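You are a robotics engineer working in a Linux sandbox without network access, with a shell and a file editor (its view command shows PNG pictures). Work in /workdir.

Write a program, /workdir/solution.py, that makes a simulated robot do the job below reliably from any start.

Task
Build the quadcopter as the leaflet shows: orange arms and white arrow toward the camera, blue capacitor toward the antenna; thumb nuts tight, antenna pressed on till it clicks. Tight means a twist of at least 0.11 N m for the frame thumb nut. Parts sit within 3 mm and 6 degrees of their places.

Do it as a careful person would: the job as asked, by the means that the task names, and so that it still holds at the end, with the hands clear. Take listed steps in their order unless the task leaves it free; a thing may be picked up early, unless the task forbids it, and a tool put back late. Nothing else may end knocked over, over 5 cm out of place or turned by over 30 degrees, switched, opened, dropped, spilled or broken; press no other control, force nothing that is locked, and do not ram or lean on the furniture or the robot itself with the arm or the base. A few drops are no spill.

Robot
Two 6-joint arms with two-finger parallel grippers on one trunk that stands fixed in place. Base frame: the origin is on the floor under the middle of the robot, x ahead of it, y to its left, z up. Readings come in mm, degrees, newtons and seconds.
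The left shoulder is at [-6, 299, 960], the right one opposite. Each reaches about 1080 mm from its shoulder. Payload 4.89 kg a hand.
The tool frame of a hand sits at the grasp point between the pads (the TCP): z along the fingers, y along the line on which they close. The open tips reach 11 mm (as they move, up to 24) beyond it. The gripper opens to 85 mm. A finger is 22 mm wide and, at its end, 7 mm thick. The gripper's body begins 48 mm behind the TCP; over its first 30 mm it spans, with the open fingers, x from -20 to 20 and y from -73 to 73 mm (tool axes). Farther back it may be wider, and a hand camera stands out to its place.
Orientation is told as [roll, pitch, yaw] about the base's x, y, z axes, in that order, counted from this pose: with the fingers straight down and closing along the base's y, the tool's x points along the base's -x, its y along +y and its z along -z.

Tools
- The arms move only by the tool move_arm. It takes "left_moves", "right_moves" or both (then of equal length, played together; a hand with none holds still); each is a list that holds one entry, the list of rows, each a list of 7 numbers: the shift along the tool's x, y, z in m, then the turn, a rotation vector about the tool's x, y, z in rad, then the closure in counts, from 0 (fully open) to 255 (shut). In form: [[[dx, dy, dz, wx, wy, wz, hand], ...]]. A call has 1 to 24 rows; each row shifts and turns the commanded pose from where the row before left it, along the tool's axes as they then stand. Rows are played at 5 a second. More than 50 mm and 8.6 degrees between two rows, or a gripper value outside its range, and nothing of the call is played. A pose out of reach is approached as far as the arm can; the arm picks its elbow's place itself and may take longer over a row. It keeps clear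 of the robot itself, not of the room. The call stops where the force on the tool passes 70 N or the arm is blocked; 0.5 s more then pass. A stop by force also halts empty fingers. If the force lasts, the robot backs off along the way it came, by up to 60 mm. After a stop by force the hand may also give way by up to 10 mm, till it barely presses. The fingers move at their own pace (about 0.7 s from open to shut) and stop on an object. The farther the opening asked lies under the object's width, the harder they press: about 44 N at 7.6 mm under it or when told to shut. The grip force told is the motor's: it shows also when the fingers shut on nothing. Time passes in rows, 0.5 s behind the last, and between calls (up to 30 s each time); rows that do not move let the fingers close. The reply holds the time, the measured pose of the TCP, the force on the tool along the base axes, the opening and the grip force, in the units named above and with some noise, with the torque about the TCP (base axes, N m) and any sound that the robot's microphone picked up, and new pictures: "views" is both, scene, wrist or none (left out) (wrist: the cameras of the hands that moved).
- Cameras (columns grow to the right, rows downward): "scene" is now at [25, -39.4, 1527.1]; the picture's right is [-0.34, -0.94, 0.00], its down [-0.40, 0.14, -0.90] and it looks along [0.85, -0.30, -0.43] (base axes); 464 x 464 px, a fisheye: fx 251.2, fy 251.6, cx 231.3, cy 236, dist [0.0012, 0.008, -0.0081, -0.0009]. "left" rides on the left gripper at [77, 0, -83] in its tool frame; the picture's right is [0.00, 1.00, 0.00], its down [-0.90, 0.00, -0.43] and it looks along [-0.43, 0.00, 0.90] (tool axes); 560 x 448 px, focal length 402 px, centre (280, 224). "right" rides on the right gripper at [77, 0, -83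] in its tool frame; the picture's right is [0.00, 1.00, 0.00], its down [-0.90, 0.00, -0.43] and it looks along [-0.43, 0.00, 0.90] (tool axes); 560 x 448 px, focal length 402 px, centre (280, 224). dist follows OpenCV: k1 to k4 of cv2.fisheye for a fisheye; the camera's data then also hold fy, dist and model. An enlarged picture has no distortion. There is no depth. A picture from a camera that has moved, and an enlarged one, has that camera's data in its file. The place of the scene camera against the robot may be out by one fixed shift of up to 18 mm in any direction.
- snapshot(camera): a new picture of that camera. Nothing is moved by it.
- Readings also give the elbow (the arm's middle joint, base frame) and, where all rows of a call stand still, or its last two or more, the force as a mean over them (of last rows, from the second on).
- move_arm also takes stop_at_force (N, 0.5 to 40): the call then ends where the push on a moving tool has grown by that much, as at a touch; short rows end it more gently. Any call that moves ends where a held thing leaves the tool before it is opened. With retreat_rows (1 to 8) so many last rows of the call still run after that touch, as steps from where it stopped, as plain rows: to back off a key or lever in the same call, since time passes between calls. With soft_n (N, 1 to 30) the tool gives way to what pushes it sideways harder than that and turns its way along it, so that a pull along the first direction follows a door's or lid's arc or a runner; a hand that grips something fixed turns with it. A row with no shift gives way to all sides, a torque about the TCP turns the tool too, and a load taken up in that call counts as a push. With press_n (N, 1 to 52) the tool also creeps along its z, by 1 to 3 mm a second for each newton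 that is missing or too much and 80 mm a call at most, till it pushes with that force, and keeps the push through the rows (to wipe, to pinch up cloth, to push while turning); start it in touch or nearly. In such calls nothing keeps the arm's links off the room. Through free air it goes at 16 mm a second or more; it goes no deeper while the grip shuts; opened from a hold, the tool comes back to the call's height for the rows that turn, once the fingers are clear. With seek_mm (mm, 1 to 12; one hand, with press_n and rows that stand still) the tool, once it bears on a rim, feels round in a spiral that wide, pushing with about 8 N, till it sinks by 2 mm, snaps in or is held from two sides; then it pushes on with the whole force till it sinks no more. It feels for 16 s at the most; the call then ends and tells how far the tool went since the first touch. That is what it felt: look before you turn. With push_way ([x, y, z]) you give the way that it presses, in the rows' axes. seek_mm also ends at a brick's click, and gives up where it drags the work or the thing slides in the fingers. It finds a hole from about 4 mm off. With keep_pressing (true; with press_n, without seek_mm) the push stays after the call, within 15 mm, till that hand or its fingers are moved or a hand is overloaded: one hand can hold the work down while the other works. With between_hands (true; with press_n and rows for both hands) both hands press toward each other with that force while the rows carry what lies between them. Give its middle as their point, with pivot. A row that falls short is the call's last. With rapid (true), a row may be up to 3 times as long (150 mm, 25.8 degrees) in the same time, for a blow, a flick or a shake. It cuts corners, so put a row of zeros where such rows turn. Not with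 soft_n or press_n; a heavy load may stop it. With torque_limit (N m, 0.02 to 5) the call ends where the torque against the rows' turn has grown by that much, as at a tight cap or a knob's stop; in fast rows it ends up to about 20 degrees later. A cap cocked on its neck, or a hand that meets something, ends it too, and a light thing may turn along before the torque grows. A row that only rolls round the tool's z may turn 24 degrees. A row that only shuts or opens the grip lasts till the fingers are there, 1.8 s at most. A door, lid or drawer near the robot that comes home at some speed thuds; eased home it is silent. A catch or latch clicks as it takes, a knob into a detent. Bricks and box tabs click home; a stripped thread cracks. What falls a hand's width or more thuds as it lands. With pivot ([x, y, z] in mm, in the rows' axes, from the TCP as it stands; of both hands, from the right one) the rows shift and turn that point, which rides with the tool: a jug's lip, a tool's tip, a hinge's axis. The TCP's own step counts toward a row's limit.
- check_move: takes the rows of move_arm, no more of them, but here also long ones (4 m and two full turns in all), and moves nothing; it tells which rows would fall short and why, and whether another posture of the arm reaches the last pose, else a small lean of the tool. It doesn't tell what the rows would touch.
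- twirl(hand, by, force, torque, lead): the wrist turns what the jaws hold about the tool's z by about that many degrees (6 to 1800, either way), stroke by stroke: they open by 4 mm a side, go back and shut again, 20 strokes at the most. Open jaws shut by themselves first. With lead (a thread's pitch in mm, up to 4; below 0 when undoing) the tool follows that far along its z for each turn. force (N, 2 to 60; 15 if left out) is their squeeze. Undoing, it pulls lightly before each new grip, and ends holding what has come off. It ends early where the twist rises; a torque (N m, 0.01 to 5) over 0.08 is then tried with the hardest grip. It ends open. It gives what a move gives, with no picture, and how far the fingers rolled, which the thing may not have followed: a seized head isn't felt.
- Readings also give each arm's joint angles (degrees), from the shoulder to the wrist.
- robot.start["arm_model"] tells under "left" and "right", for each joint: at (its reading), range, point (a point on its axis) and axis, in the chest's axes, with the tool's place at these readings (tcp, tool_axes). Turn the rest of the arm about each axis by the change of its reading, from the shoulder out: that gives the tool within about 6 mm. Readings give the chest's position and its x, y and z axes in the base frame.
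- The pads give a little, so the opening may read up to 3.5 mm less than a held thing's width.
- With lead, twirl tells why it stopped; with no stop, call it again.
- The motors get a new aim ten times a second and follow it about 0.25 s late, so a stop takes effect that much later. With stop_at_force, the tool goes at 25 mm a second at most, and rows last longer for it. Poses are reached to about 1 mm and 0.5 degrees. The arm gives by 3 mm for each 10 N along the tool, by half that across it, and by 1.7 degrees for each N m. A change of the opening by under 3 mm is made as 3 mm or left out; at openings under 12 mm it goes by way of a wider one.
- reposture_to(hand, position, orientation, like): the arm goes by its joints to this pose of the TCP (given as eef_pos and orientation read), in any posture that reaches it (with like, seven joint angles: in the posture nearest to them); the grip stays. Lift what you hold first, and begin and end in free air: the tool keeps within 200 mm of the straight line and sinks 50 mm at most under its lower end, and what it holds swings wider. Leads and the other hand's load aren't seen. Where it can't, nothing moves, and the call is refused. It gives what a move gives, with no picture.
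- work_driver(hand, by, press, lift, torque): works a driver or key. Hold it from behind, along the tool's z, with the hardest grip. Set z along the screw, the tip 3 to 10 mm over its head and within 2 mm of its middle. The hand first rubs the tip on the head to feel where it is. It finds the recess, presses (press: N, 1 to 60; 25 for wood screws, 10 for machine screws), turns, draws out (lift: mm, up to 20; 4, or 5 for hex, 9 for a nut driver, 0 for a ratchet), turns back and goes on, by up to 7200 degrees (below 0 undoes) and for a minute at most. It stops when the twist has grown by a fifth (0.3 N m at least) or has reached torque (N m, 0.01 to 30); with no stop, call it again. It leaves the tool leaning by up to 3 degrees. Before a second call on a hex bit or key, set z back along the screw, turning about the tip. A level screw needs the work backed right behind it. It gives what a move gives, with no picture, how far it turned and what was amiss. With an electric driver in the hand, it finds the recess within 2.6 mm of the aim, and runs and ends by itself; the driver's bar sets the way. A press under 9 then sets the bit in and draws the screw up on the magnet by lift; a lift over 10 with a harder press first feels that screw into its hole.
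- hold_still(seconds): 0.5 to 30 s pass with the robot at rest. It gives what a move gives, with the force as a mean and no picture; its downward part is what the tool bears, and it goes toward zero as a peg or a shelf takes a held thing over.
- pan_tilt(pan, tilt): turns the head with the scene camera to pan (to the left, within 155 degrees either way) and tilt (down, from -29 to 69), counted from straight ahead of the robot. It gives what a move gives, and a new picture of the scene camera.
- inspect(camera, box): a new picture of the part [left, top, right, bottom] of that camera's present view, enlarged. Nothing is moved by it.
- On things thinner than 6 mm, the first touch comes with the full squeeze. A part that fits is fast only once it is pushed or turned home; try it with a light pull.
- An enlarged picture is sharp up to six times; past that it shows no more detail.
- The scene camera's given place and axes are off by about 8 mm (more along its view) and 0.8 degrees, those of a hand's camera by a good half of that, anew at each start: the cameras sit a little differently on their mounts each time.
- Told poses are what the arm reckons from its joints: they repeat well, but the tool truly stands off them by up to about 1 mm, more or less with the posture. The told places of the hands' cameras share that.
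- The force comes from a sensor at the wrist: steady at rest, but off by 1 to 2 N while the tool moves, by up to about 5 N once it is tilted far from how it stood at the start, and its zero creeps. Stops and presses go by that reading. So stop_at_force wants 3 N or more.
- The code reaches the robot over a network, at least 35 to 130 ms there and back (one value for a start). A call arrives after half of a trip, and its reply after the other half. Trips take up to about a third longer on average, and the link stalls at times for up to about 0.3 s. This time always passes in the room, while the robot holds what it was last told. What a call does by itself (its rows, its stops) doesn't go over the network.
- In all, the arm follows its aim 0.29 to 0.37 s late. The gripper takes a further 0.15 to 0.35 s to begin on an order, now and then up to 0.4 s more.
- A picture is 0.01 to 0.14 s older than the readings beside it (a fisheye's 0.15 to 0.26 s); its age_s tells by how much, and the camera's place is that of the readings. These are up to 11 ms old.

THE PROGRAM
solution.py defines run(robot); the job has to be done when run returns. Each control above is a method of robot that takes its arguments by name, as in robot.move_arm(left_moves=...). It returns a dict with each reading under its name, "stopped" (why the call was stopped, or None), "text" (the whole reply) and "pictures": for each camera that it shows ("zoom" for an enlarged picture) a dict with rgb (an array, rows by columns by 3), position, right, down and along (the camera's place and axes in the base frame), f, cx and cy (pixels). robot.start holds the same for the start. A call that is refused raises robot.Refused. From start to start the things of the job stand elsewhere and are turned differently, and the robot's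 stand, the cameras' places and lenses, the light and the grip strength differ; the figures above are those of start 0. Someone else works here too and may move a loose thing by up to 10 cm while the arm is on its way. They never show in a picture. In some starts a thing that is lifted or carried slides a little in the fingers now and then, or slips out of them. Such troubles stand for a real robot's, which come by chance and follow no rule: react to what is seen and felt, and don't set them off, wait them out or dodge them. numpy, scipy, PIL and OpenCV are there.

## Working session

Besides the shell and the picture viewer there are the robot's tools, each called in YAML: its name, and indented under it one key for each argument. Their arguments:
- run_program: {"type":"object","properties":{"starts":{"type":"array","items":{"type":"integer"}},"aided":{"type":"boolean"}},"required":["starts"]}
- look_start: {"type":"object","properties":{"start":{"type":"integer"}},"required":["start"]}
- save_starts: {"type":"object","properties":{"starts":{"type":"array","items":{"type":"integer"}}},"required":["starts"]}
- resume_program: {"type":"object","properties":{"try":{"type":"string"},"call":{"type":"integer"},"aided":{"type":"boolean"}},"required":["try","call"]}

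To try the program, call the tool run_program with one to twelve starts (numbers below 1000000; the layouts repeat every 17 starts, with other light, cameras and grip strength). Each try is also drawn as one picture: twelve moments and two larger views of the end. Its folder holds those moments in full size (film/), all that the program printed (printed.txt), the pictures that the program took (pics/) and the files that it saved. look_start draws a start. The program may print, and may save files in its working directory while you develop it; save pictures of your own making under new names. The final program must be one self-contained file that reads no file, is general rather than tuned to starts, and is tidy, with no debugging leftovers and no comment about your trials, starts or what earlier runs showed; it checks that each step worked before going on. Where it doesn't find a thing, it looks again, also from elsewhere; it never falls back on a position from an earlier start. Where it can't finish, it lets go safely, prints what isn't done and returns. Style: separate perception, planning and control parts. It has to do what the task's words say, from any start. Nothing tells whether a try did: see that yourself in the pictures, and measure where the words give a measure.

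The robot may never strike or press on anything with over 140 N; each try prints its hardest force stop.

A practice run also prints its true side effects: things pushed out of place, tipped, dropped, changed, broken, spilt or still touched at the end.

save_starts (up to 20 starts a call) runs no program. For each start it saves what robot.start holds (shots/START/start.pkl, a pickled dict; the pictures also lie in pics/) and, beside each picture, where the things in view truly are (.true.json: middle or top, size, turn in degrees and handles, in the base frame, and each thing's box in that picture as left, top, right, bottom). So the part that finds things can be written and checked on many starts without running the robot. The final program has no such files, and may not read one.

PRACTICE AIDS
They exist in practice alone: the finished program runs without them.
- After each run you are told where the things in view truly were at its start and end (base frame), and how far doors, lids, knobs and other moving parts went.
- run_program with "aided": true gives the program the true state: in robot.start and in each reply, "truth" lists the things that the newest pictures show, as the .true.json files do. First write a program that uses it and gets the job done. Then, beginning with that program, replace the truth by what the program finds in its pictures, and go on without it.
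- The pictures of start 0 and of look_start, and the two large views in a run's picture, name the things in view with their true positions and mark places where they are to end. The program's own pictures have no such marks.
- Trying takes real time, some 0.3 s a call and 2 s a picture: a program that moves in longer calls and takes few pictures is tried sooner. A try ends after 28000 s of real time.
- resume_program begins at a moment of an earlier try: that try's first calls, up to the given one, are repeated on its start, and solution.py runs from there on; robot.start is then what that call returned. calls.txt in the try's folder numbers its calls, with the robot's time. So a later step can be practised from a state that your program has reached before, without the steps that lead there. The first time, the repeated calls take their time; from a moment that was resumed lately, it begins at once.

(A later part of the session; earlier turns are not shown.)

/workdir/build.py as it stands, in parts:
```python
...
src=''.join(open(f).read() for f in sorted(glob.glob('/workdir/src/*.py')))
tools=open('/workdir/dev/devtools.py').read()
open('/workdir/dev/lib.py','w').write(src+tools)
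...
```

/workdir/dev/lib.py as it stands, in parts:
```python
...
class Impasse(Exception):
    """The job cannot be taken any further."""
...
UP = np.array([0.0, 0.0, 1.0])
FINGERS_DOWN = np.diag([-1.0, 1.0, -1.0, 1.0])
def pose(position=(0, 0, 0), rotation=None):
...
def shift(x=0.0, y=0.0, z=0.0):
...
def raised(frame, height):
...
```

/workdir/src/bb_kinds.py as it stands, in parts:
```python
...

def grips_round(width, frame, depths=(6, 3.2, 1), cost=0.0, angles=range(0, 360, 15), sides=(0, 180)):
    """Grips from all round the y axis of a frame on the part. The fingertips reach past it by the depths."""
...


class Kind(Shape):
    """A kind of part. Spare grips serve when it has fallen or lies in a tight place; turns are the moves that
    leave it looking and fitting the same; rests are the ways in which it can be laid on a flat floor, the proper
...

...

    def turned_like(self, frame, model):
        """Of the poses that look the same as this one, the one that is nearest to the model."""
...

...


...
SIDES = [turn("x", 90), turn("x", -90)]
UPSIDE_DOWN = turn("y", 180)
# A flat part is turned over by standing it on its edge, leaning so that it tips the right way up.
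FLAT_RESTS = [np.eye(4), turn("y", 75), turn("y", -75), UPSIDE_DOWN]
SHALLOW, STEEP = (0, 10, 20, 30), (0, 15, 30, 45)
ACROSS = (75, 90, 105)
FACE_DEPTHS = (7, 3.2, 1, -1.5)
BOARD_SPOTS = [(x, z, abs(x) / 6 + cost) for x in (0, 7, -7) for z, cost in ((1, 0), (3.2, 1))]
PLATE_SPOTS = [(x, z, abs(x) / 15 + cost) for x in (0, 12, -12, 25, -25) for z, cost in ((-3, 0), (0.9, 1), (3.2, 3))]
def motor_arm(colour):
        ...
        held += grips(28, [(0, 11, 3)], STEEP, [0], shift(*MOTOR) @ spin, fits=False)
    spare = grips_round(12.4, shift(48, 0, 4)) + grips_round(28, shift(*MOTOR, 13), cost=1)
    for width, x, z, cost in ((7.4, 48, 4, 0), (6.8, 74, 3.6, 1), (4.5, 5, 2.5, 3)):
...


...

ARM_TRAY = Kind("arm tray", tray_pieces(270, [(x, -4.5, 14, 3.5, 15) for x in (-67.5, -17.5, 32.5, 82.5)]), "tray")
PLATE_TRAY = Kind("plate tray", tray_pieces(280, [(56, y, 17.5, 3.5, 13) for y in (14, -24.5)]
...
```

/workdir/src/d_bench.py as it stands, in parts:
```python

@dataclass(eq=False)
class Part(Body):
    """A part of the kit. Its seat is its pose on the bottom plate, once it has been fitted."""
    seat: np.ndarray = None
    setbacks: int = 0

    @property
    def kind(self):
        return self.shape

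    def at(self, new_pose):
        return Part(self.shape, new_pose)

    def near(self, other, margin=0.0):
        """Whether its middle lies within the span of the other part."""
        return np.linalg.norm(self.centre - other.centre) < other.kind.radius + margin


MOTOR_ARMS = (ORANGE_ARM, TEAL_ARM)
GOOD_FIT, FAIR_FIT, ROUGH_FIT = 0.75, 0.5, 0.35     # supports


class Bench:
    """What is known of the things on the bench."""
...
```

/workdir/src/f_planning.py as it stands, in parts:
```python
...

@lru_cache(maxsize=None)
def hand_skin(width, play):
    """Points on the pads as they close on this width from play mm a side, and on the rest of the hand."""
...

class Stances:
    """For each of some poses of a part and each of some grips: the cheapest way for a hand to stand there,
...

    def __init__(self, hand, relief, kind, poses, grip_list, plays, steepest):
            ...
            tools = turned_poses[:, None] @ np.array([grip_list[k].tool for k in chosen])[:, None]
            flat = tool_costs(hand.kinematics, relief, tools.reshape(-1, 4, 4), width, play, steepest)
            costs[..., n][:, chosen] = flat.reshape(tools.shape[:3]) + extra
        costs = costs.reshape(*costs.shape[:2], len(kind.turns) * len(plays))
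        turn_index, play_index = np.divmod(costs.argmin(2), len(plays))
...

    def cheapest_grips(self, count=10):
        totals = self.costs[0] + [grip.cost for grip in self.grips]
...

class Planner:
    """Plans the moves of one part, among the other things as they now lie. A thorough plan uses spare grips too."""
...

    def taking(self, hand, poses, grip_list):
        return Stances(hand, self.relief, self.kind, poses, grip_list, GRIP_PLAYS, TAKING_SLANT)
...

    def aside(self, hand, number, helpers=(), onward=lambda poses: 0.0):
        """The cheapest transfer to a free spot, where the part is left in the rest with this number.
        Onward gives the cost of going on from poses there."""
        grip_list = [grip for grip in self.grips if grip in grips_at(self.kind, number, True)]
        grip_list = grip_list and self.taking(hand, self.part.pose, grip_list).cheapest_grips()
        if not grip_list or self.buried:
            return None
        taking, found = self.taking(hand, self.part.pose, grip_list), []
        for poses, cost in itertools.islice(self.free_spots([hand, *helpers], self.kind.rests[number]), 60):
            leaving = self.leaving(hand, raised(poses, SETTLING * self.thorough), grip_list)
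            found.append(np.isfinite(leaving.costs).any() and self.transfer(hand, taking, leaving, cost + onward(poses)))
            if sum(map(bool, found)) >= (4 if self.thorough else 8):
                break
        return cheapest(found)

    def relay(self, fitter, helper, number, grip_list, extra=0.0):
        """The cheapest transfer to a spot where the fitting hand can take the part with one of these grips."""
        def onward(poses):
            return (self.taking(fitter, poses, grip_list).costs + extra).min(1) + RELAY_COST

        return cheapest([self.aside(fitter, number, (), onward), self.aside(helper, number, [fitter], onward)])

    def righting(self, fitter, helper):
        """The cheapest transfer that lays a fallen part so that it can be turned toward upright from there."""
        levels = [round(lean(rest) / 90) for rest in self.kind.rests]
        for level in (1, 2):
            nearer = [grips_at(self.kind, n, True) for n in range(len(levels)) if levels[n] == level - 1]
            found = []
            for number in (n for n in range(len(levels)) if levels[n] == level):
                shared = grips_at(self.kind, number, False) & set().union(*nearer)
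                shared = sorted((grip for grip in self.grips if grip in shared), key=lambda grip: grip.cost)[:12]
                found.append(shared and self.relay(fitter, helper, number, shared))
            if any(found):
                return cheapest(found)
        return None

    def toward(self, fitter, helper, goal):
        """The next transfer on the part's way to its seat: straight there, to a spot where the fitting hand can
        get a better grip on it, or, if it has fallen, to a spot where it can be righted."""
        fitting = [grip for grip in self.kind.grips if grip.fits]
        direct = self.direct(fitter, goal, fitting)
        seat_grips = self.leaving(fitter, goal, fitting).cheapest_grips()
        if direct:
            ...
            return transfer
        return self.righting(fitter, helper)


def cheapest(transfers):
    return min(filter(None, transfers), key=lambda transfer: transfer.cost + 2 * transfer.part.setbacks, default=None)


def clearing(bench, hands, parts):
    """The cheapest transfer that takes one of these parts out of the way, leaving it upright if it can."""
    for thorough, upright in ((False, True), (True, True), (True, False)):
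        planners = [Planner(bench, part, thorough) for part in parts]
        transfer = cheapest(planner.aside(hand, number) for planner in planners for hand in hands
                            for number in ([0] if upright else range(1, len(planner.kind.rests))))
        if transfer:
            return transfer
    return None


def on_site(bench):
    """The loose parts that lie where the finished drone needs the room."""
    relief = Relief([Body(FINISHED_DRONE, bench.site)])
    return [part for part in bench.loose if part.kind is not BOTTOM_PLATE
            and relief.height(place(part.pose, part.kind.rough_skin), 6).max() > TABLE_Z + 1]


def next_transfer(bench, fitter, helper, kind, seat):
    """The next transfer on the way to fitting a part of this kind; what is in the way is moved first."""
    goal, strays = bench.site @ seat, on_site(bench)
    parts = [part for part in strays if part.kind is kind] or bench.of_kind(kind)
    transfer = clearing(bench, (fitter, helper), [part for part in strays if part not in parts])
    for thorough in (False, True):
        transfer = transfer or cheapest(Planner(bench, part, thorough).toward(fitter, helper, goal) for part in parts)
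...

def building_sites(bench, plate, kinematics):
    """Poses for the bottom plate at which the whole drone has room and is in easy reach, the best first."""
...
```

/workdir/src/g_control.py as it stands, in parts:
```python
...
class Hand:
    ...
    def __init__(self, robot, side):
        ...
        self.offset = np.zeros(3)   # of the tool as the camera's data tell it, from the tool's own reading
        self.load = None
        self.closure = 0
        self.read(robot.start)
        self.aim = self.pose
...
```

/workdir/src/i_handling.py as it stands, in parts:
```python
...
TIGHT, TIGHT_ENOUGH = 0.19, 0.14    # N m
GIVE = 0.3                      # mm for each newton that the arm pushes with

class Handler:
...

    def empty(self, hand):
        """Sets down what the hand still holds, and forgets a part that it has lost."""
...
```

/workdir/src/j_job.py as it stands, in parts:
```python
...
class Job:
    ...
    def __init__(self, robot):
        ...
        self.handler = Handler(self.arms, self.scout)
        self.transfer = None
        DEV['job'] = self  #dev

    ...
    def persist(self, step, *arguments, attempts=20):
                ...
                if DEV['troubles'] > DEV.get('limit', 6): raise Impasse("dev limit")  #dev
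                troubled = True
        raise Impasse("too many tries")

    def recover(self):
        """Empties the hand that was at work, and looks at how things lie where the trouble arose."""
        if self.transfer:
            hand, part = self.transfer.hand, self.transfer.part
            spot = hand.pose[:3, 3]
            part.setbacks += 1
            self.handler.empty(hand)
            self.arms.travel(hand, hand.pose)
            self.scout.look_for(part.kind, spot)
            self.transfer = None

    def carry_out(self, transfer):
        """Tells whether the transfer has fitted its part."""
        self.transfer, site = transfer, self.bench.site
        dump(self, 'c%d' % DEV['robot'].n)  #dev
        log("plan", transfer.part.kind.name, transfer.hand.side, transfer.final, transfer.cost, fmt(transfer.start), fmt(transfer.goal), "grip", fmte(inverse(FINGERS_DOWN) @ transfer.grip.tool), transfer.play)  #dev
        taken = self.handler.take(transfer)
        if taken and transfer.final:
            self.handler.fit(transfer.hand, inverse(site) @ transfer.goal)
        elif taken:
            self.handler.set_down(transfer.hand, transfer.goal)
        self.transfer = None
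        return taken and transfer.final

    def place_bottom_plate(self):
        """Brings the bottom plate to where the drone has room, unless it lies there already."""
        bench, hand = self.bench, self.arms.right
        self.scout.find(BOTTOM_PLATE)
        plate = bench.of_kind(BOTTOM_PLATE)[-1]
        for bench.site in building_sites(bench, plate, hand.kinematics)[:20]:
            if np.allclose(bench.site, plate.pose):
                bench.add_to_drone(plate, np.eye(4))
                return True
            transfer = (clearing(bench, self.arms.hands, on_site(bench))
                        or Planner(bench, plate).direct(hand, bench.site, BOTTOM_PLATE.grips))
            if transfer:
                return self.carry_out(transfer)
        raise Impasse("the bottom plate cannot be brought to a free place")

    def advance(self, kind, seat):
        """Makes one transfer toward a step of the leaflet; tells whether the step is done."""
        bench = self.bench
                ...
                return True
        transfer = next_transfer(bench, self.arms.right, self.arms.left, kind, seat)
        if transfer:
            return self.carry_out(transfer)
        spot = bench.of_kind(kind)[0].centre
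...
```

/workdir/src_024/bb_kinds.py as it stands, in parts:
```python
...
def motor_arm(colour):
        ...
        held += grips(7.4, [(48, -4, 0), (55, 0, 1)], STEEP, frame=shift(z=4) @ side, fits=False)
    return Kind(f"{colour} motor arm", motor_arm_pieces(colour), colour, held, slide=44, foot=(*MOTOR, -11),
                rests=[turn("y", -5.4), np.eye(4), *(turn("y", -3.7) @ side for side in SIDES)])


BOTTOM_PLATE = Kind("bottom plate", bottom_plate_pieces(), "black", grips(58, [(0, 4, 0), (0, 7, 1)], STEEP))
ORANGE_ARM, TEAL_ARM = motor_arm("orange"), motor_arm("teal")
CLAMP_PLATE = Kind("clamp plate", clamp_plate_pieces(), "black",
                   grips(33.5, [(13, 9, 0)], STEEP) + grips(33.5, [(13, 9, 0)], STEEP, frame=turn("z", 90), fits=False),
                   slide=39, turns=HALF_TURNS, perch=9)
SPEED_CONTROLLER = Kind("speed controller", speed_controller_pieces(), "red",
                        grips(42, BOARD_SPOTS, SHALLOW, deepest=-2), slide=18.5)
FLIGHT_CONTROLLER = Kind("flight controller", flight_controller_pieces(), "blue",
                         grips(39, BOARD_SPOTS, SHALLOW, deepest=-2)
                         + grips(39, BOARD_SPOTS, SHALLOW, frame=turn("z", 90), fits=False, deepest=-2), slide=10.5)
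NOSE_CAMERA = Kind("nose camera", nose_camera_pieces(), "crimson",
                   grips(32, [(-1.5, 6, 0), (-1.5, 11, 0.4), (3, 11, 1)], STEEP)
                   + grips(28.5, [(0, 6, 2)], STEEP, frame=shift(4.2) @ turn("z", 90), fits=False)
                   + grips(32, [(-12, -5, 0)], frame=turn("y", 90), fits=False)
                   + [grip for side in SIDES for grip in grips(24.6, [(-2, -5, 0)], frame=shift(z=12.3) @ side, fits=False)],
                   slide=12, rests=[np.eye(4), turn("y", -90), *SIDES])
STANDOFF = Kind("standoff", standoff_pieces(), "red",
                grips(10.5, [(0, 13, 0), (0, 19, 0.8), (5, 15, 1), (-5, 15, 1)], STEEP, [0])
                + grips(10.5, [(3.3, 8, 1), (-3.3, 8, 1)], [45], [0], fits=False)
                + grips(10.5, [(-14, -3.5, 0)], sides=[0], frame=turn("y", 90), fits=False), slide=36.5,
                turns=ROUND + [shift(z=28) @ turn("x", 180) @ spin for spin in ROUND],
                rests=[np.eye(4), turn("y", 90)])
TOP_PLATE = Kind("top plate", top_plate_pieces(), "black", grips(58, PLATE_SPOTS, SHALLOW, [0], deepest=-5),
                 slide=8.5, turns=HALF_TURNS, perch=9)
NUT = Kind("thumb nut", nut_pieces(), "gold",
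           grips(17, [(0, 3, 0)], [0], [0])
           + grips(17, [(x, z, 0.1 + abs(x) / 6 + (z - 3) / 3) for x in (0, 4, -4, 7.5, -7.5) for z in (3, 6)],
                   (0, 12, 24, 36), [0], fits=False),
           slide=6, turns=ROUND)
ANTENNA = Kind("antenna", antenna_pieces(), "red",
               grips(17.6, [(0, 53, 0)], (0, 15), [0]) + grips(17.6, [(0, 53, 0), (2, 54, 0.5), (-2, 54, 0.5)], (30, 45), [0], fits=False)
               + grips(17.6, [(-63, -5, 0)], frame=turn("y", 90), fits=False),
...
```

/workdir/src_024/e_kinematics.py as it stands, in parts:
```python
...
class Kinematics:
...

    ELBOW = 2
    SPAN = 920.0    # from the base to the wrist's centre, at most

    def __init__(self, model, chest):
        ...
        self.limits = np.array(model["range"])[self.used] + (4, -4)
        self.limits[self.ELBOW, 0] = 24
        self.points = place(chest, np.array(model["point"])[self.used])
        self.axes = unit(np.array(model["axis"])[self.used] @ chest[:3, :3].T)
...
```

```bash
cd /workdir && cp -r src src_025 && cat > /tmp/e.py <<'E'
import sys; sys.path.insert(0,'/workdir/dev')
from sub import *
between('bb_kinds.py','def grips_round(','class Kind(Shape):','''def improvised_grips(shape, frame):
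    """Grips from above in a frame on the shape, closing along its y axis on two spots that face each other.
    The shape is mapped in the plane of the pads: how far each side of it stands out, in cells of 1 mm."""
    def under_pads(half_width, lowest, highest):
        size = highest - lowest + 1
        return np.roll(ndimage.maximum_filter(sides, (1, 2 * half_width + 1, size)), -lowest - size // 2, 2)

    points = place(inverse(frame), shape.skin)
    corner = points.min(0) - (12, 0, 12)
    cells = np.rint(points - corner).astype(int)[:, ::2]
    sides = np.full((2, *cells.max(0) + (13, 64)), -1e3)
    for side, sign in zip(sides, (1, -1)):
        np.maximum.at(side, tuple(cells.T), sign * points[:, 1])
    outer, thickness, found = under_pads(12, -1, 62), under_pads(2, -2, 2).sum(0), []
    middle = place(inverse(frame), shape.centre) - corner
    for depth, cost in ((1, 3), (3, 1.2), (5, 0.4), (9, 0)):
        firm = (outer - under_pads(9, depth, 18) < 0.35).all(0) & (outer.sum(0) > 1.5) & (outer.sum(0) < 72)
        for x, z in np.argwhere(firm & ~np.roll(firm, -1, 1)):
            if (x - round(middle[0])) % 7 or cells[:, 1].max() - z > 62:
                continue
            width = outer[:, x, z].sum()
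            contact = (thickness[max(x - 9, 0):x + 10, z + depth:z + 19] > width - 0.7).sum()
            tips = frame @ shift(corner[0] + x, (outer[0, x, z] - outer[1, x, z]) / 2, corner[2] + z)
            if contact:
                total = cost + min(25 / contact, 2) + abs(x - middle[0]) / 25 + 1.5 * (width < 6)
                found += [Grip(tips @ spin @ FINGERS_DOWN @ shift(z=-fingertip(width)), round(width), total, False,
                               3 * (depth < 5)) for spin in HALF_TURNS]
    return found


''')
between('bb_kinds.py','    """A kind of part. Spare grips','    def turned_like','''    """A kind of part. Turns are the moves that leave it looking and fitting the same; rests are the ways in which
    it can be laid on a flat floor, the proper one first; slide is how far it goes down over its pins; perch is how
    high above the floor it may be expected, for parts that lie on ribs or on other parts; foot is the point about
    which it may rock as it lies."""

    def __init__(self, name, pieces, key_colour, grip_list=(), slide=0.0, turns=(np.eye(4),), rests=(np.eye(4),),
                 perch=0.0, foot=None):
        super().__init__(pieces)
        self.name, self.key_colour, self.grips = name, key_colour, grip_list
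        self.slide, self.perch, self.foot = slide, perch, foot
        self.turns = np.array(turns)
        self.rests = [self.grounded(rest) for rest in rests]
        self.round = len(turns) > 2
        self.key = Shape([piece for piece in pieces if piece.colour == key_colour and piece.traced])

    @cached_property
    def all_grips(self):
        """The usual grips, and those that serve when the part has fallen or lies in a tight place."""
        closings = [np.eye(4)] if self.round else [turn("z", angle) for angle in (0, 90, 45, -45)]
        frames = [closing @ turn("y", angle) for closing in closings for angle in range(0, 360, 15)]
        frames += [SIDES[0] @ turn("y", angle) for angle in range(0, 15 if self.round else 360, 15)]
        return self.grips + [grip for frame in frames for grip in improvised_grips(self, frame)]

    def grounded(self, frame):
        """The pose with this orientation at which the part just touches a floor at height 0."""
        return pose((0, 0, -(self.vertices @ frame[2, :3]).min()), frame[:3, :3])

''')
sub('bb_kinds.py','''ACROSS = (75, 90, 105)
FACE_DEPTHS = (7, 3.2, 1, -1.5)
''','')
between('bb_kinds.py','    spare = grips_round(12.4','ARM_TRAY = ','''    return Kind(f"{colour} motor arm", motor_arm_pieces(colour), colour, held, slide=44, foot=(*MOTOR, -11),
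                rests=[turn("y", -5.4), np.eye(4), *(turn("y", -3.7) @ side for side in SIDES)])


BOTTOM_PLATE = Kind("bottom plate", bottom_plate_pieces(), "black", grips(58, [(0, 4, 0), (0, 7, 1)], STEEP))
ORANGE_ARM, TEAL_ARM = motor_arm("orange"), motor_arm("teal")
CLAMP_PLATE = Kind("clamp plate", clamp_plate_pieces(), "black",
                   grips(33.5, [(13, 9, 0)], STEEP) + grips(33.5, [(13, 9, 0)], STEEP, frame=CROSSWISE, fits=False),
                   slide=39, turns=HALF_TURNS, rests=FLAT_RESTS, perch=9)
SPEED_CONTROLLER = Kind("speed controller", speed_controller_pieces(), "red",
                        grips(42, BOARD_SPOTS, SHALLOW, deepest=-2), slide=18.5, rests=FLAT_RESTS)
FLIGHT_CONTROLLER = Kind("flight controller", flight_controller_pieces(), "blue",
                         grips(39, BOARD_SPOTS, SHALLOW, deepest=-2)
                         + grips(39, BOARD_SPOTS, SHALLOW, frame=CROSSWISE, fits=False, deepest=-2),
                         slide=10.5, rests=FLAT_RESTS)
NOSE_CAMERA = Kind("nose camera", nose_camera_pieces(), "crimson",
                   grips(32, [(-1.5, 6, 0), (-1.5, 11, 0.4), (3, 11, 1)], STEEP)
                   + grips(28.5, [(0, 6, 2)], STEEP, frame=shift(4.2) @ CROSSWISE, fits=False),
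                   slide=12, rests=[np.eye(4), turn("y", -90), *SIDES, UPSIDE_DOWN])
STANDOFF = Kind("standoff", standoff_pieces(), "red",
                grips(10.5, [(0, 13, 0), (0, 19, 0.8), (5, 15, 1), (-5, 15, 1)], STEEP, [0]), slide=36.5,
                turns=ROUND + [shift(z=28) @ turn("x", 180) @ spin for spin in ROUND], rests=[np.eye(4), turn("y", 90)])
TOP_PLATE = Kind("top plate", top_plate_pieces(), "black", grips(58, PLATE_SPOTS, SHALLOW, [0], deepest=-5),
                 slide=8.5, turns=HALF_TURNS, rests=FLAT_RESTS, perch=9)
NUT = Kind("thumb nut", nut_pieces(), "gold",
           grips(17, [(0, 3, 0)], [0], [0])
           + grips(17, [(x, z, 0.1 + abs(x) / 6 + (z - 3) / 3) for x in (0, 4, -4, 7.5, -7.5) for z in (3, 6)],
                   (0, 12, 24, 36), [0], fits=False),
           slide=6, turns=ROUND, rests=[np.eye(4), turn("y", 90), UPSIDE_DOWN])
ANTENNA = Kind("antenna", antenna_pieces(), "red",
               grips(17.6, [(0, 53, 0)], (0, 15), [0])
               + grips(17.6, [(0, 53, 0), (2, 54, 0.5), (-2, 54, 0.5)], (30, 45), [0], fits=False),
               slide=8, turns=ROUND, rests=[np.eye(4), turn("y", 87.5)])

''')
sub('bb_kinds.py','UPSIDE_DOWN = turn("y", 180)\n','CROSSWISE, UPSIDE_DOWN = turn("z", 90), turn("y", 180)\n')
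sub('e_kinematics.py','    ELBOW = 2\n','    ELBOW, WRIST = 2, 4\n')
sub('e_kinematics.py','''        self.limits[self.ELBOW, 0] = 24
''','''        self.limits[self.ELBOW, 0] = 24     # short of the stretched arm
        self.limits[self.WRIST, 1] = 138    # short of the hand meeting the forearm
''')
between('f_planning.py','@lru_cache(maxsize=None)\ndef grips_at','class Stances','''def wariness(mishaps, tools):
    """An extra cost for tool poses like those at which things have gone wrong; infinite after several mishaps."""
    scale = np.array([0.63, 0.63, 0.63, 15.0])
    costs = sum(5 * np.exp(-(((tools - mishap)[:, :3] / scale) ** 2).sum((1, 2))) for mishap in mishaps)
    return np.where(costs > 11, np.inf, costs)


@lru_cache(maxsize=None)
def grips_at(kind, number, leaving):
    """The grips with which a part can be taken from, or left on, a bare floor in the rest with this number."""
    usable, poses = set(), kind.rests[number] @ kind.turns
    for grip in kind.all_grips:
        tools = poses @ grip.tool
        tools = tools[(slants(tools) < (LEAVING_SLANT if leaving else TAKING_SLANT)) & (np.abs(tools[:, 2, 1]) < 0.1)]
        points = np.vstack(hand_skin(grip.width, RELEASE_PLAY)) if len(tools) else UP[None]
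        if ((tools[:, 2, :3] @ points.T).min(1) + tools[:, 2, 3] + leaving * SETTLING > 0.5).any():
            usable.add(grip)
    return usable


''')
between('f_planning.py','            flat = tool_costs(hand.kinematics','        costs = costs.reshape','''            flat = tools.reshape(-1, 4, 4)
            flat = tool_costs(hand.kinematics, relief, flat, width, play, steepest) + wariness(hand.mishaps, flat)
            costs[..., n][:, chosen] = flat.reshape(tools.shape[:3]) + extra
''')
between('f_planning.py','    def cheapest_grips(self, count=10):','@dataclass\nclass Transfer','''    def ranked_grips(self):
        """The grips that can be used at the first pose, the cheapest first."""
        totals = self.costs[0] + [grip.cost for grip in self.grips]
        return [self.grips[k] for k in np.argsort(totals) if np.isfinite(totals[k])]


''')
between('f_planning.py','class Planner:','    def taking(self','''@dataclass
class Drag:
    """One hand presses its shut fingertips on a part that it cannot grip, and draws it along the bench."""
    cost: float
    hand: object
    part: Part
    tool: np.ndarray
    way: np.ndarray


class Planner:
    """Plans the moves of one part, among the other things as they now lie. A thorough plan tries all grips."""

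    def __init__(self, bench, part, thorough=False, ignoring=()):
        self.bench, self.part, self.kind, self.thorough = bench, part, part.kind, thorough
        self.grips = part.kind.all_grips if thorough else part.kind.grips
        self.relief, self.own = Relief(bench.bodies(but=[part, *ignoring])), Relief([part])
        cover = Relief(bench.bodies(but=[part, *ignoring, *bench.fixtures])).heights
        covered = np.uint8((self.own.heights > TABLE_Z) & (cover > self.own.heights + 1))
        self.buried = cv2.morphologyEx(covered, cv2.MORPH_OPEN, np.ones((6, 6), np.uint8)).any()    # by more than pins
        self.usable_grips = lru_cache(lambda hand: self.taking(hand, part.pose, self.grips).ranked_grips())

''')
between('f_planning.py','    def aside(self, hand, number','    def righting','''    def aside(self, hand, number, helpers=(), onward=lambda poses: 0.0):
        """The cheapest transfer to a free spot, where the part is left in the rest with this number, or as it now
        lies if the number is None. Onward gives the cost of going on from poses there."""
        rest = self.kind.grounded(self.part.pose) if number is None else self.kind.rests[number]
        grip_list = [] if self.buried else self.usable_grips(hand)
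        if self.thorough and number is not None:
            grip_list = [grip for grip in grip_list if grip in grips_at(self.kind, number, True)]
        if not grip_list:
            return None
        taking, found = self.taking(hand, self.part.pose, grip_list[:10]), []
        for poses, cost in itertools.islice(self.free_spots([hand, *helpers], rest), 60):
            leaving = self.leaving(hand, raised(poses, SETTLING * self.thorough), taking.grips)
            if np.isfinite(leaving.costs).any():
                found.append(self.transfer(hand, taking, leaving, cost + onward(poses)))
            if sum(map(bool, found)) >= (4 if self.thorough else 8):
                break
        return cheapest(found)

    def drag(self, hand):
        """The cheapest drag that brings the part to a freer place."""
        points = place(self.part.pose, thinned(self.kind.skin, 2.0))
        pads, options = hand_skin(0, 0)[0], []
        turns = np.array([spin @ turn("y", tilt) @ FINGERS_DOWN for spin in ROUND[::2] for tilt in (0, 20, -20, 40)])
        spots = thinned(points * (1, 1, 0), 6.0) + (0, 0, TABLE_Z)
        tools = np.vstack([shift(*spot) @ turns @ shift(z=-fingertip(0)) for spot in spots])
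        tools[:, 2, 3] -= self.own.gap(tools, pads, 0)
        tips = place_all(tools, fingertip(0) * UP[None])[:, 0]
        costs = tool_costs(hand.kinematics, self.relief, raised(tools, 1), 0, 0) + wariness(hand.mishaps, tools)
        costs += np.linalg.norm((tips - self.part.centre)[:, :2], axis=1) / 15 + (tips[:, 2] - TABLE_Z) / 10
        costs += np.maximum(tips[:, 2] - self.own.height(tips, 0), 0) / 2
        best = np.argsort(costs)[:30]
        for spin, length in itertools.product(ROUND, (15, 30, 45)):
            path = points + np.linspace(0, length, 6)[:, None, None] * spin[:3, 0]
            caught = (self.relief.height(path, 0) > path[..., 2] + 1.5).mean(1)
            crowded = np.mean([self.relief.height(path[-1], margin) > TABLE_Z + TRAY_FLOOR + 1 for margin in (4, 15)])
            if caught.max() < caught[0] + 0.02 and inset(self.bench.outline, path[-1]).min() > 20:
                way = length * spin[:3, 0]
                ends = [tool_costs(hand.kinematics, self.relief, shift(*way * share + UP) @ tools[best], 0, 0)
                        for share in (0.5, 1)]
                totals = costs[best] + np.max(ends, 0) + 20 * (crowded + 3 * caught[-1]) + length / 60
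                options.append(Drag(totals.min(), hand, self.part, tools[best[totals.argmin()]], way))
        return cheapest(option for option in options if np.isfinite(option.cost))

''' .replace('    def drag(self, hand):','@@DRAG@@').split('@@DRAG@@')[0]+'''    def relay(self, fitter, helper, number, grip_list, extra=0.0):
        """The cheapest transfer to a spot where the fitting hand can take the part with one of these grips."""
        def onward(poses):
            return (self.taking(fitter, poses, grip_list).costs + extra).min(1) + RELAY_COST

        return cheapest([self.aside(fitter, number, (), onward), self.aside(helper, number, [fitter], onward)])

''')
sub('f_planning.py','''        return self.righting(fitter, helper)

''','''        return self.righting(fitter, helper)

    def pressing(self, hand):
        """Tool poses that set the shut fingertips on top of the part, with their costs, the cheapest first."""
        turns = np.array([spin @ turn("y", tilt) @ FINGERS_DOWN for spin in ROUND[::2] for tilt in (0, 20, -20, 40)])
        spots = thinned(place(self.part.pose, self.kind.rough_skin) * (1, 1, 0), 6.0)
        tools = np.vstack([shift(*spot) @ turns @ shift(z=-fingertip(0)) for spot in spots])
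        tools[:, 2, 3] -= self.own.gap(tools, hand_skin(0, 0)[0], 0)
        tips = place_all(tools, fingertip(0) * UP[None])[:, 0]
        costs = tool_costs(hand.kinematics, self.relief, raised(tools, 1), 0, 0) + wariness(hand.mishaps, tools)
        costs += np.linalg.norm((tips - self.part.centre)[:, :2], axis=1) / 15 + (tips[:, 2] - TABLE_Z) / 10
        costs += np.maximum(tips[:, 2] - self.own.height(tips, 0), 0) / 2
        best = np.argsort(costs)[:30]
        return tools[best], costs[best]

    def drag(self, hand):
        """The cheapest drag that brings the part to a freer place without catching on anything."""
        points, options = place(self.part.pose, thinned(self.kind.skin, 2.0)), []
        tools, costs = self.pressing(hand)
        for way in (length * spin[:3, 0] for spin in ROUND for length in (15, 30, 45)):
            path = points + np.linspace(0, 1, 6)[:, None, None] * way
            caught = (self.relief.height(path, 0) > path[..., 2] + 1.5).mean(1)
            crowded = np.mean([self.relief.height(path[-1], margin) > TABLE_Z + TRAY_FLOOR + 1 for margin in (4, 15)])
            if caught.max() < caught[0] + 0.02 and inset(self.bench.outline, path[-1]).min() > 20:
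                passing = [tool_costs(hand.kinematics, self.relief, shift(*way * share + UP) @ tools, 0, 0)
                           for share in (0.5, 1)]
                totals = costs + np.max(passing, 0) + 20 * (crowded + 3 * caught[-1]) + np.linalg.norm(way) / 60
                options.append(Drag(totals.min(), hand, self.part, tools[totals.argmin()], way))
        return cheapest(option for option in options if np.isfinite(option.cost))

''')
sub('f_planning.py','self.leaving(fitter, goal, fitting).cheapest_grips()','self.leaving(fitter, goal, fitting).ranked_grips()[:10]')
between('f_planning.py','def clearing(bench, hands, parts):','def on_site','''def clearing(bench, hands, parts):
    """The cheapest move that takes one of these parts to a free spot: upright if it can, else in another rest or as
    it lies, else by dragging it."""
    def any_of(planners, numbers):
        return cheapest(planner.aside(hand, number) for planner in planners for hand in hands
                        for number in [*range(len(planner.kind.rests)), None][numbers])

    plain, thorough = ([Planner(bench, part, option) for part in parts] for option in (False, True))
    return (any_of(plain, np.s_[:1]) or any_of(thorough, np.s_[:1]) or any_of(thorough, np.s_[1:-1])
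            or any_of(thorough, np.s_[-1:]) or cheapest(planner.drag(hand) for planner in plain for hand in hands))


''')
sub('f_planning.py','''        self.grips = part.kind.all_grips if thorough else part.kind.grips
''','')
sub('f_planning.py','''        self.usable_grips = lru_cache(lambda hand: self.taking(hand, part.pose, self.grips).ranked_grips())
''','''        self.usable_grips = lru_cache(lambda hand: self.taking(
            hand, part.pose, self.kind.all_grips if thorough else self.kind.grips).ranked_grips())
''')
sub('f_planning.py','(grip for grip in self.grips if grip in shared)','(grip for grip in self.kind.all_grips if grip in shared)')
between('f_planning.py','def next_transfer(','def building_sites','''def next_move(bench, fitter, helper, kind, seat):
    """The next move on the way to fitting a part of this kind; what is in the way is moved first."""
    goal, strays, hands = bench.site @ seat, on_site(bench), (fitter, helper)
    parts = [part for part in strays if part.kind is kind] or bench.of_kind(kind)
    move = clearing(bench, hands, [part for part in strays if part not in parts])
    for thorough, margin in ((False, 170), (True, 60)):
        move = move or cheapest(Planner(bench, part, thorough).toward(fitter, helper, goal) for part in parts)
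        for part, other in itertools.product(parts, bench.loose):
            if not move and other is not part and (part.near(other, margin) or part.at(goal).near(other, margin)):
                if Planner(bench, part, thorough, [other]).toward(fitter, helper, goal):
                    move = clearing(bench, hands, [other])
    return move or clearing(bench, hands, parts)


''')
sub('g_control.py','''        self.load = None
        self.closure = 0''','''        self.load = None
        self.mishaps = []           # tool poses at which a move has gone wrong
        self.closure = 0''')
sub('i_handling.py','''    def empty(self, hand):''','''    def drag(self, move):
        """Draws a part along with the fingertips, and looks where it has got to."""
        hand, part = move.hand, move.part
        hand.set_opening(0)
        self.arms.travel(hand, raised(move.tool, 30))
        if hand.feel(raised(move.tool, 4), 4, 3) or hand.feel(raised(move.tool, -5), 1, 3):
            hand.follow([raised(hand.aim, -DRAG_FORCE * GIVE)], pause=1)
            log(" pressed", fmte(inverse(move.tool) @ hand.pose), hand.force)  #dev
            hand.feel(shift(*move.way) @ hand.aim, 3, 15)
            log(" dragged", (hand.pose - move.tool)[:3, 3], hand.force)  #dev
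        hand.mishaps.append(move.tool)
        hand.move([raised(hand.aim, 45)], 12)
        self.bench.loose.remove(part)
        self.scout.look_for(part.kind, part.centre + move.way / 2)

    def empty(self, hand):''')
sub('i_handling.py','''GIVE = 0.3 ''','''DRAG_FORCE = 5.0
GIVE = 0.3 ''')
between('j_job.py','    def recover(self):','    def place_bottom_plate','''    def recover(self):
        """Empties the hand that was at work, and looks at how things lie where the trouble arose."""
        if self.move:
            hand, part = self.move.hand, self.move.part
            spot = hand.pose[:3, 3]
            self.handler.empty(hand)
            self.arms.travel(hand, hand.pose)
            self.scout.look_for(part.kind, spot)
            self.move = None

    def note_mishap(self):
        """Has the planner shun the pose at which the move has failed, unless the part has merely slipped."""
        move = self.move
        if isinstance(move, Drag):
            move.hand.mishaps.append(move.tool)
        elif move and (not move.hand.load or move.hand.grips(move.grip.width)):
            move.hand.mishaps.append((move.goal if move.hand.load else move.start) @ move.grip.tool)

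    def carry_out(self, move):
        """Tells whether the move has fitted its part."""
        self.move, site, fitted = move, self.bench.site, len(self.bench.fitted)
        dump(self, 'c%d' % DEV['robot'].n)  #dev
        log("plan", move.part.kind.name, move.hand.side, move.cost, fmt(move.part.pose), *(("DRAG", fmt(move.tool), move.way.round()) if isinstance(move, Drag) else (move.final, fmt(move.goal), "grip", move.grip.width, fmte(inverse(FINGERS_DOWN) @ move.grip.tool), move.play)))  #dev
        if isinstance(move, Drag):
            self.handler.drag(move)
        elif self.handler.take(move):
            if move.final:
                self.handler.fit(move.hand, inverse(site) @ move.goal)
            else:
                self.handler.set_down(move.hand, move.goal)
        self.move = None
        return len(self.bench.fitted) > fitted

''')
sub('j_job.py','        self.transfer = None\n        DEV','        self.move = None    # the one under way\n        DEV')
sub('j_job.py','''                troubled = True
''','''                if not troubled:
                    self.note_mishap()
                troubled = True
''')
sub('j_job.py','''        transfer = next_transfer(bench, self.arms.right, self.arms.left, kind, seat)
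        if transfer:
            return self.carry_out(transfer)''','''        move = next_move(bench, self.arms.right, self.arms.left, kind, seat)
        if move:
            return self.carry_out(move)''')
sub('j_job.py','''            transfer = (clearing(bench, self.arms.hands, on_site(bench))
                        or Planner(bench, plate).direct(hand, bench.site, BOTTOM_PLATE.grips))
            if transfer:
                return self.carry_out(transfer)
        raise Impasse("the bottom plate cannot be brought to a free place")''','''            move = (clearing(bench, self.arms.hands, on_site(bench))
                    or Planner(bench, plate).direct(hand, bench.site, BOTTOM_PLATE.grips))
            if move:
                return self.carry_out(move)
        raise Impasse("the bottom plate cannot be brought to a free place")''')
sub('j_job.py','Makes one transfer toward','Makes one move toward')
sub('f_planning.py','''def cheapest(transfers):
    return min(filter(None, transfers), key=lambda transfer: transfer.cost + 2 * transfer.part.setbacks, default=None)''','''def cheapest(moves):
    return min(filter(None, moves), key=lambda move: move.cost, default=None)''')
sub('d_bench.py','    setbacks: int = 0\n','')
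E
python3 /tmp/e.py && python3 build.py && cat > dev/t39.py <<'E'
from rp import *
for k in KIT:
    if k is TEAL_ARM: continue
    t0=time.time(); g=k.all_grips; t1=time.time()
    L=[grips_at(k,n,True) for n in range(len(k.rests))]; T=[grips_at(k,n,False) for n in range(len(k.rests))]
    print(k.name,len(g),sorted(Counter(x.width for x in g).items()),'%.1f %.1f'%(t1-t0,time.time()-t1))
    for n in range(len(k.rests)): print('    from',round(lean(k.rests[n])),[ (len(T[n]&L[m]),round(min([x.cost for x in T[n]&L[m]],default=0),1)) for m in range(len(k.rests))])
E
python3 dev/t39.py
```

```text
bottom plate 12026 [(2, 2444), (4, 1800), (6, 206), (7, 74), (11, 650), (13, 2), (14, 1300), (15, 18), (23, 384), (25, 4), (27, 98), (44, 12), (45, 6), (46, 742), (48, 196), (49, 6), (51, 4), (55, 1206), (56, 272), (57, 78), (58, 1360), (68, 1164)] 0.8 0.4
    from 0 [(3232, 0.0)]
orange motor arm 7124 [(4, 666), (5, 1066), (7, 1380), (11, 28), (12, 666), (12.4, 20), (13, 806), (27, 572), (28, 690), (29, 410), (33, 412), (49, 408)] 0.4 0.7
    from 5 [(2121, 0.0), (2113, 0.0), (71, np.float64(1.6)), (70, np.float64(1.4))]
    from 0 [(2177, 0.0), (2268, 0.0), (72, np.float64(1.6)), (71, np.float64(1.4))]
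    from 90 [(64, np.float64(1.6)), (65, np.float64(1.6)), (1119, np.float64(0.4)), (0, 0)]
    from 90 [(63, np.float64(1.5)), (64, np.float64(1.5)), (0, 0), (1083, np.float64(0.4))]
clamp plate 8902 [(2, 2796), (3, 816), (6, 18), (24, 1776), (33, 790), (33.5, 28), (34, 404), (36, 28), (46, 562), (49, 12), (58, 1672)] 0.4 0.9
    from 0 [(1796, 0.0), (391, 0.0), (391, 0.0), (0, 0)]
    from 75 [(503, 0.0), (1439, 0.0), (1439, 0.0), (173, np.float64(1.1))]
    from 75 [(503, 0.0), (1439, 0.0), (1439, 0.0), (173, np.float64(1.1))]
    from 180 [(0, 0), (208, np.float64(1.1)), (208, np.float64(1.1)), (667, np.float64(0.4))]
speed controller 6372 [(2, 220), (8, 1470), (10, 1216), (34, 8), (42, 1878), (56, 936), (59, 644)] 0.3 0.6
    from 0 [(447, 0.0), (94, 0.0), (91, 0.7), (0, 0)]
    from 75 [(117, 0.3), (535, 0.3), (0, 0), (20, np.float64(1.6))]
    from 75 [(111, 0.0), (0, 0), (396, 0.0), (17, np.float64(1.6))]
    from 180 [(0, 0), (21, np.float64(2.1)), (25, np.float64(1.8)), (610, np.float64(0.9))]
flight controller 6138 [(2, 106), (5, 26), (8, 2400), (22, 2), (38, 8), (39, 2444), (52, 1152)] 0.3 0.6
    from 0 [(441, 0.0), (58, 0.0), (57, 0.7), (0, 0)]
    from 75 [(67, 0.3), (290, 0.3), (0, 0), (5, np.float64(2.0))]
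    from 75 [(66, 0.0), (0, 0), (294, 0.0), (5, np.float64(1.9))]
    from 180 [(0, 0), (6, np.float64(2.4)), (7, np.float64(2.5)), (327, np.float64(1.5))]
nose camera 5270 [(16, 96), (17, 310), (18, 780), (24, 462), (25, 714), (26, 568), (28, 176), (28.5, 14), (32, 1242), (34, 698), (35, 210)] 0.3 0.7
    from 0 [(963, 0.0), (72, np.float64(0.8)), (67, np.float64(1.1)), (59, np.float64(1.6)), (0, 0)]
    from 90 [(67, np.float64(1.1)), (690, np.float64(0.8)), (60, np.float64(1.2)), (71, np.float64(1.2)), (61, np.float64(1.2))]
    from 90 [(78, np.float64(1.1)), (72, np.float64(0.8)), (961, np.float64(0.2)), (0, 0), (109, np.float64(1.2))]
    from 90 [(65, np.float64(1.6)), (78, np.float64(0.8)), (0, 0), (913, np.float64(0.2)), (98, np.float64(1.2))]
    from 180 [(0, 0), (57, np.float64(0.9)), (103, np.float64(1.0)), (97, np.float64(1.0)), (834, np.float64(0.6))]
standoff 1148 [(10.5, 28), (11, 1088), (28, 32)] 0.0 0.1
    from 0 [(502, 0.0), (117, 0.3)]
    from 90 [(95, 1.3), (447, np.float64(0.8))]
top plate 7117 [(2, 3292), (4, 2072), (57, 72), (58, 1681)] 0.5 0.7
    from 0 [(76, 1.0), (70, 1.0), (70, 1.0), (0, 0)]
    from 75 [(238, 1.0), (1050, 0.0), (1050, 0.0), (49, np.float64(1.7))]
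    from 75 [(238, 1.0), (1050, 0.0), (1050, 0.0), (49, np.float64(1.7))]
    from 180 [(0, 0), (42, np.float64(3.4)), (42, np.float64(3.4)), (150, np.float64(2.0))]
thumb nut 823 [(9, 6), (12, 40), (13, 6), (17, 71), (18, 700)] 0.0 0.1
    from 0 [(181, 0.0), (30, 0.4), (0, 0)]
    from 90 [(20, 1.1), (389, np.float64(0.6)), (8, np.float64(4.2))]
    from 180 [(0, 0), (14, np.float64(2.3)), (90, np.float64(1.4))]
antenna 1685 [(5, 164), (12, 772), (17, 20), (17.6, 15), (18, 714)] 0.1 0.1
    from 0 [(421, 0.0), (243, 0.0)]
    from 88 [(228, 0.0), (831, 0.0)]
```

```bash
cd /workdir && ls && wc -l src/*.py && cat build.py && ls dev && ls runs | tail -30
```

```text
build.py
dev
pics
runs
shots
show_truth.py
solution.py
src
src_024
src_025
start0
   124 src/a_geometry.py
   267 src/b_shapes.py
   212 src/bb_kinds.py
   285 src/c_vision.py
   184 src/cc_finding.py
   111 src/cd_searching.py
    60 src/ce_fixtures.py
   331 src/d_bench.py
    68 src/e_kinematics.py
   389 src/f_planning.py
   194 src/g_control.py
   128 src/h_looking.py
   226 src/i_handling.py
   138 src/j_job.py
  2717 total
import glob,sys,re
# build.py            -> dev/lib.py
# build.py dev [files] -> solution.py with dev lines and extra files ; build.py final -> clean solution.py
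src=''.join(open(f).read() for f in sorted(glob.glob('/workdir/src/*.py')))
tools=open('/workdir/dev/devtools.py').read()
open('/workdir/dev/lib.py','w').write(src+tools)
if sys.argv[1:2]==['dev']:
    open('/workdir/solution.py','w').write(src+tools+''.join('\n\n'+open(f).read() for f in sys.argv[2:]))
if sys.argv[1:2]==['final']:
    open('/workdir/solution.py','w').write(''.join(l for l in src.splitlines(True) if not l.rstrip().endswith('#dev')))
all17.py
ba0.py
begin.py
cal0.pkl
cal0b.pkl
cal0c.pkl
devtools.py
dimfit.py
dimfit2.py
draw.py
drops.py
explore_lib.py
left0.pkl
lg.sh
lib.py
look.py
lying_0.pkl
lying_1.pkl
m.py
mont.py
off.py
par.sh
right0.pkl
rl.py
rp.py
shades.pkl
st.py
state_in.py
sub.py
sv.py
t1.py
t10.py
t11.py
t12.py
t13.py
t14.py
t15.py
t16.py
t17.py
t18.py
t19.py
t2.py
t20.py
t21.py
t22.py
t23.py
t24.py
t25.py
t26.py
t27.py
t28.py
t29.py
t3.py
t30.py
t31.py
t32.py
t33.py
t34.py
t35.py
t36.py
t37.py
t38.py
t39.py
t4.py
t5.py
t6.py
t7.py
t8.py
t9.py
x1.py
x2.py
x3.py
x4.py
x5.py
x6.py
x7.py
x8.py
x_probe.py
015_start0
016_start0
017_start0
018_start1
018_start6
018_start7
018_start9
019_start2
019_start3
019_start4
019_start5
020_start2
021_start2
022_start0
022_start1
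022_start4
022_start7
023_start0
023_start1
023_start4
023_start7
024_start19
024_start20
024_start22
024_start23
025_start10
025_start11
025_start8
025_start9
026_start0
```

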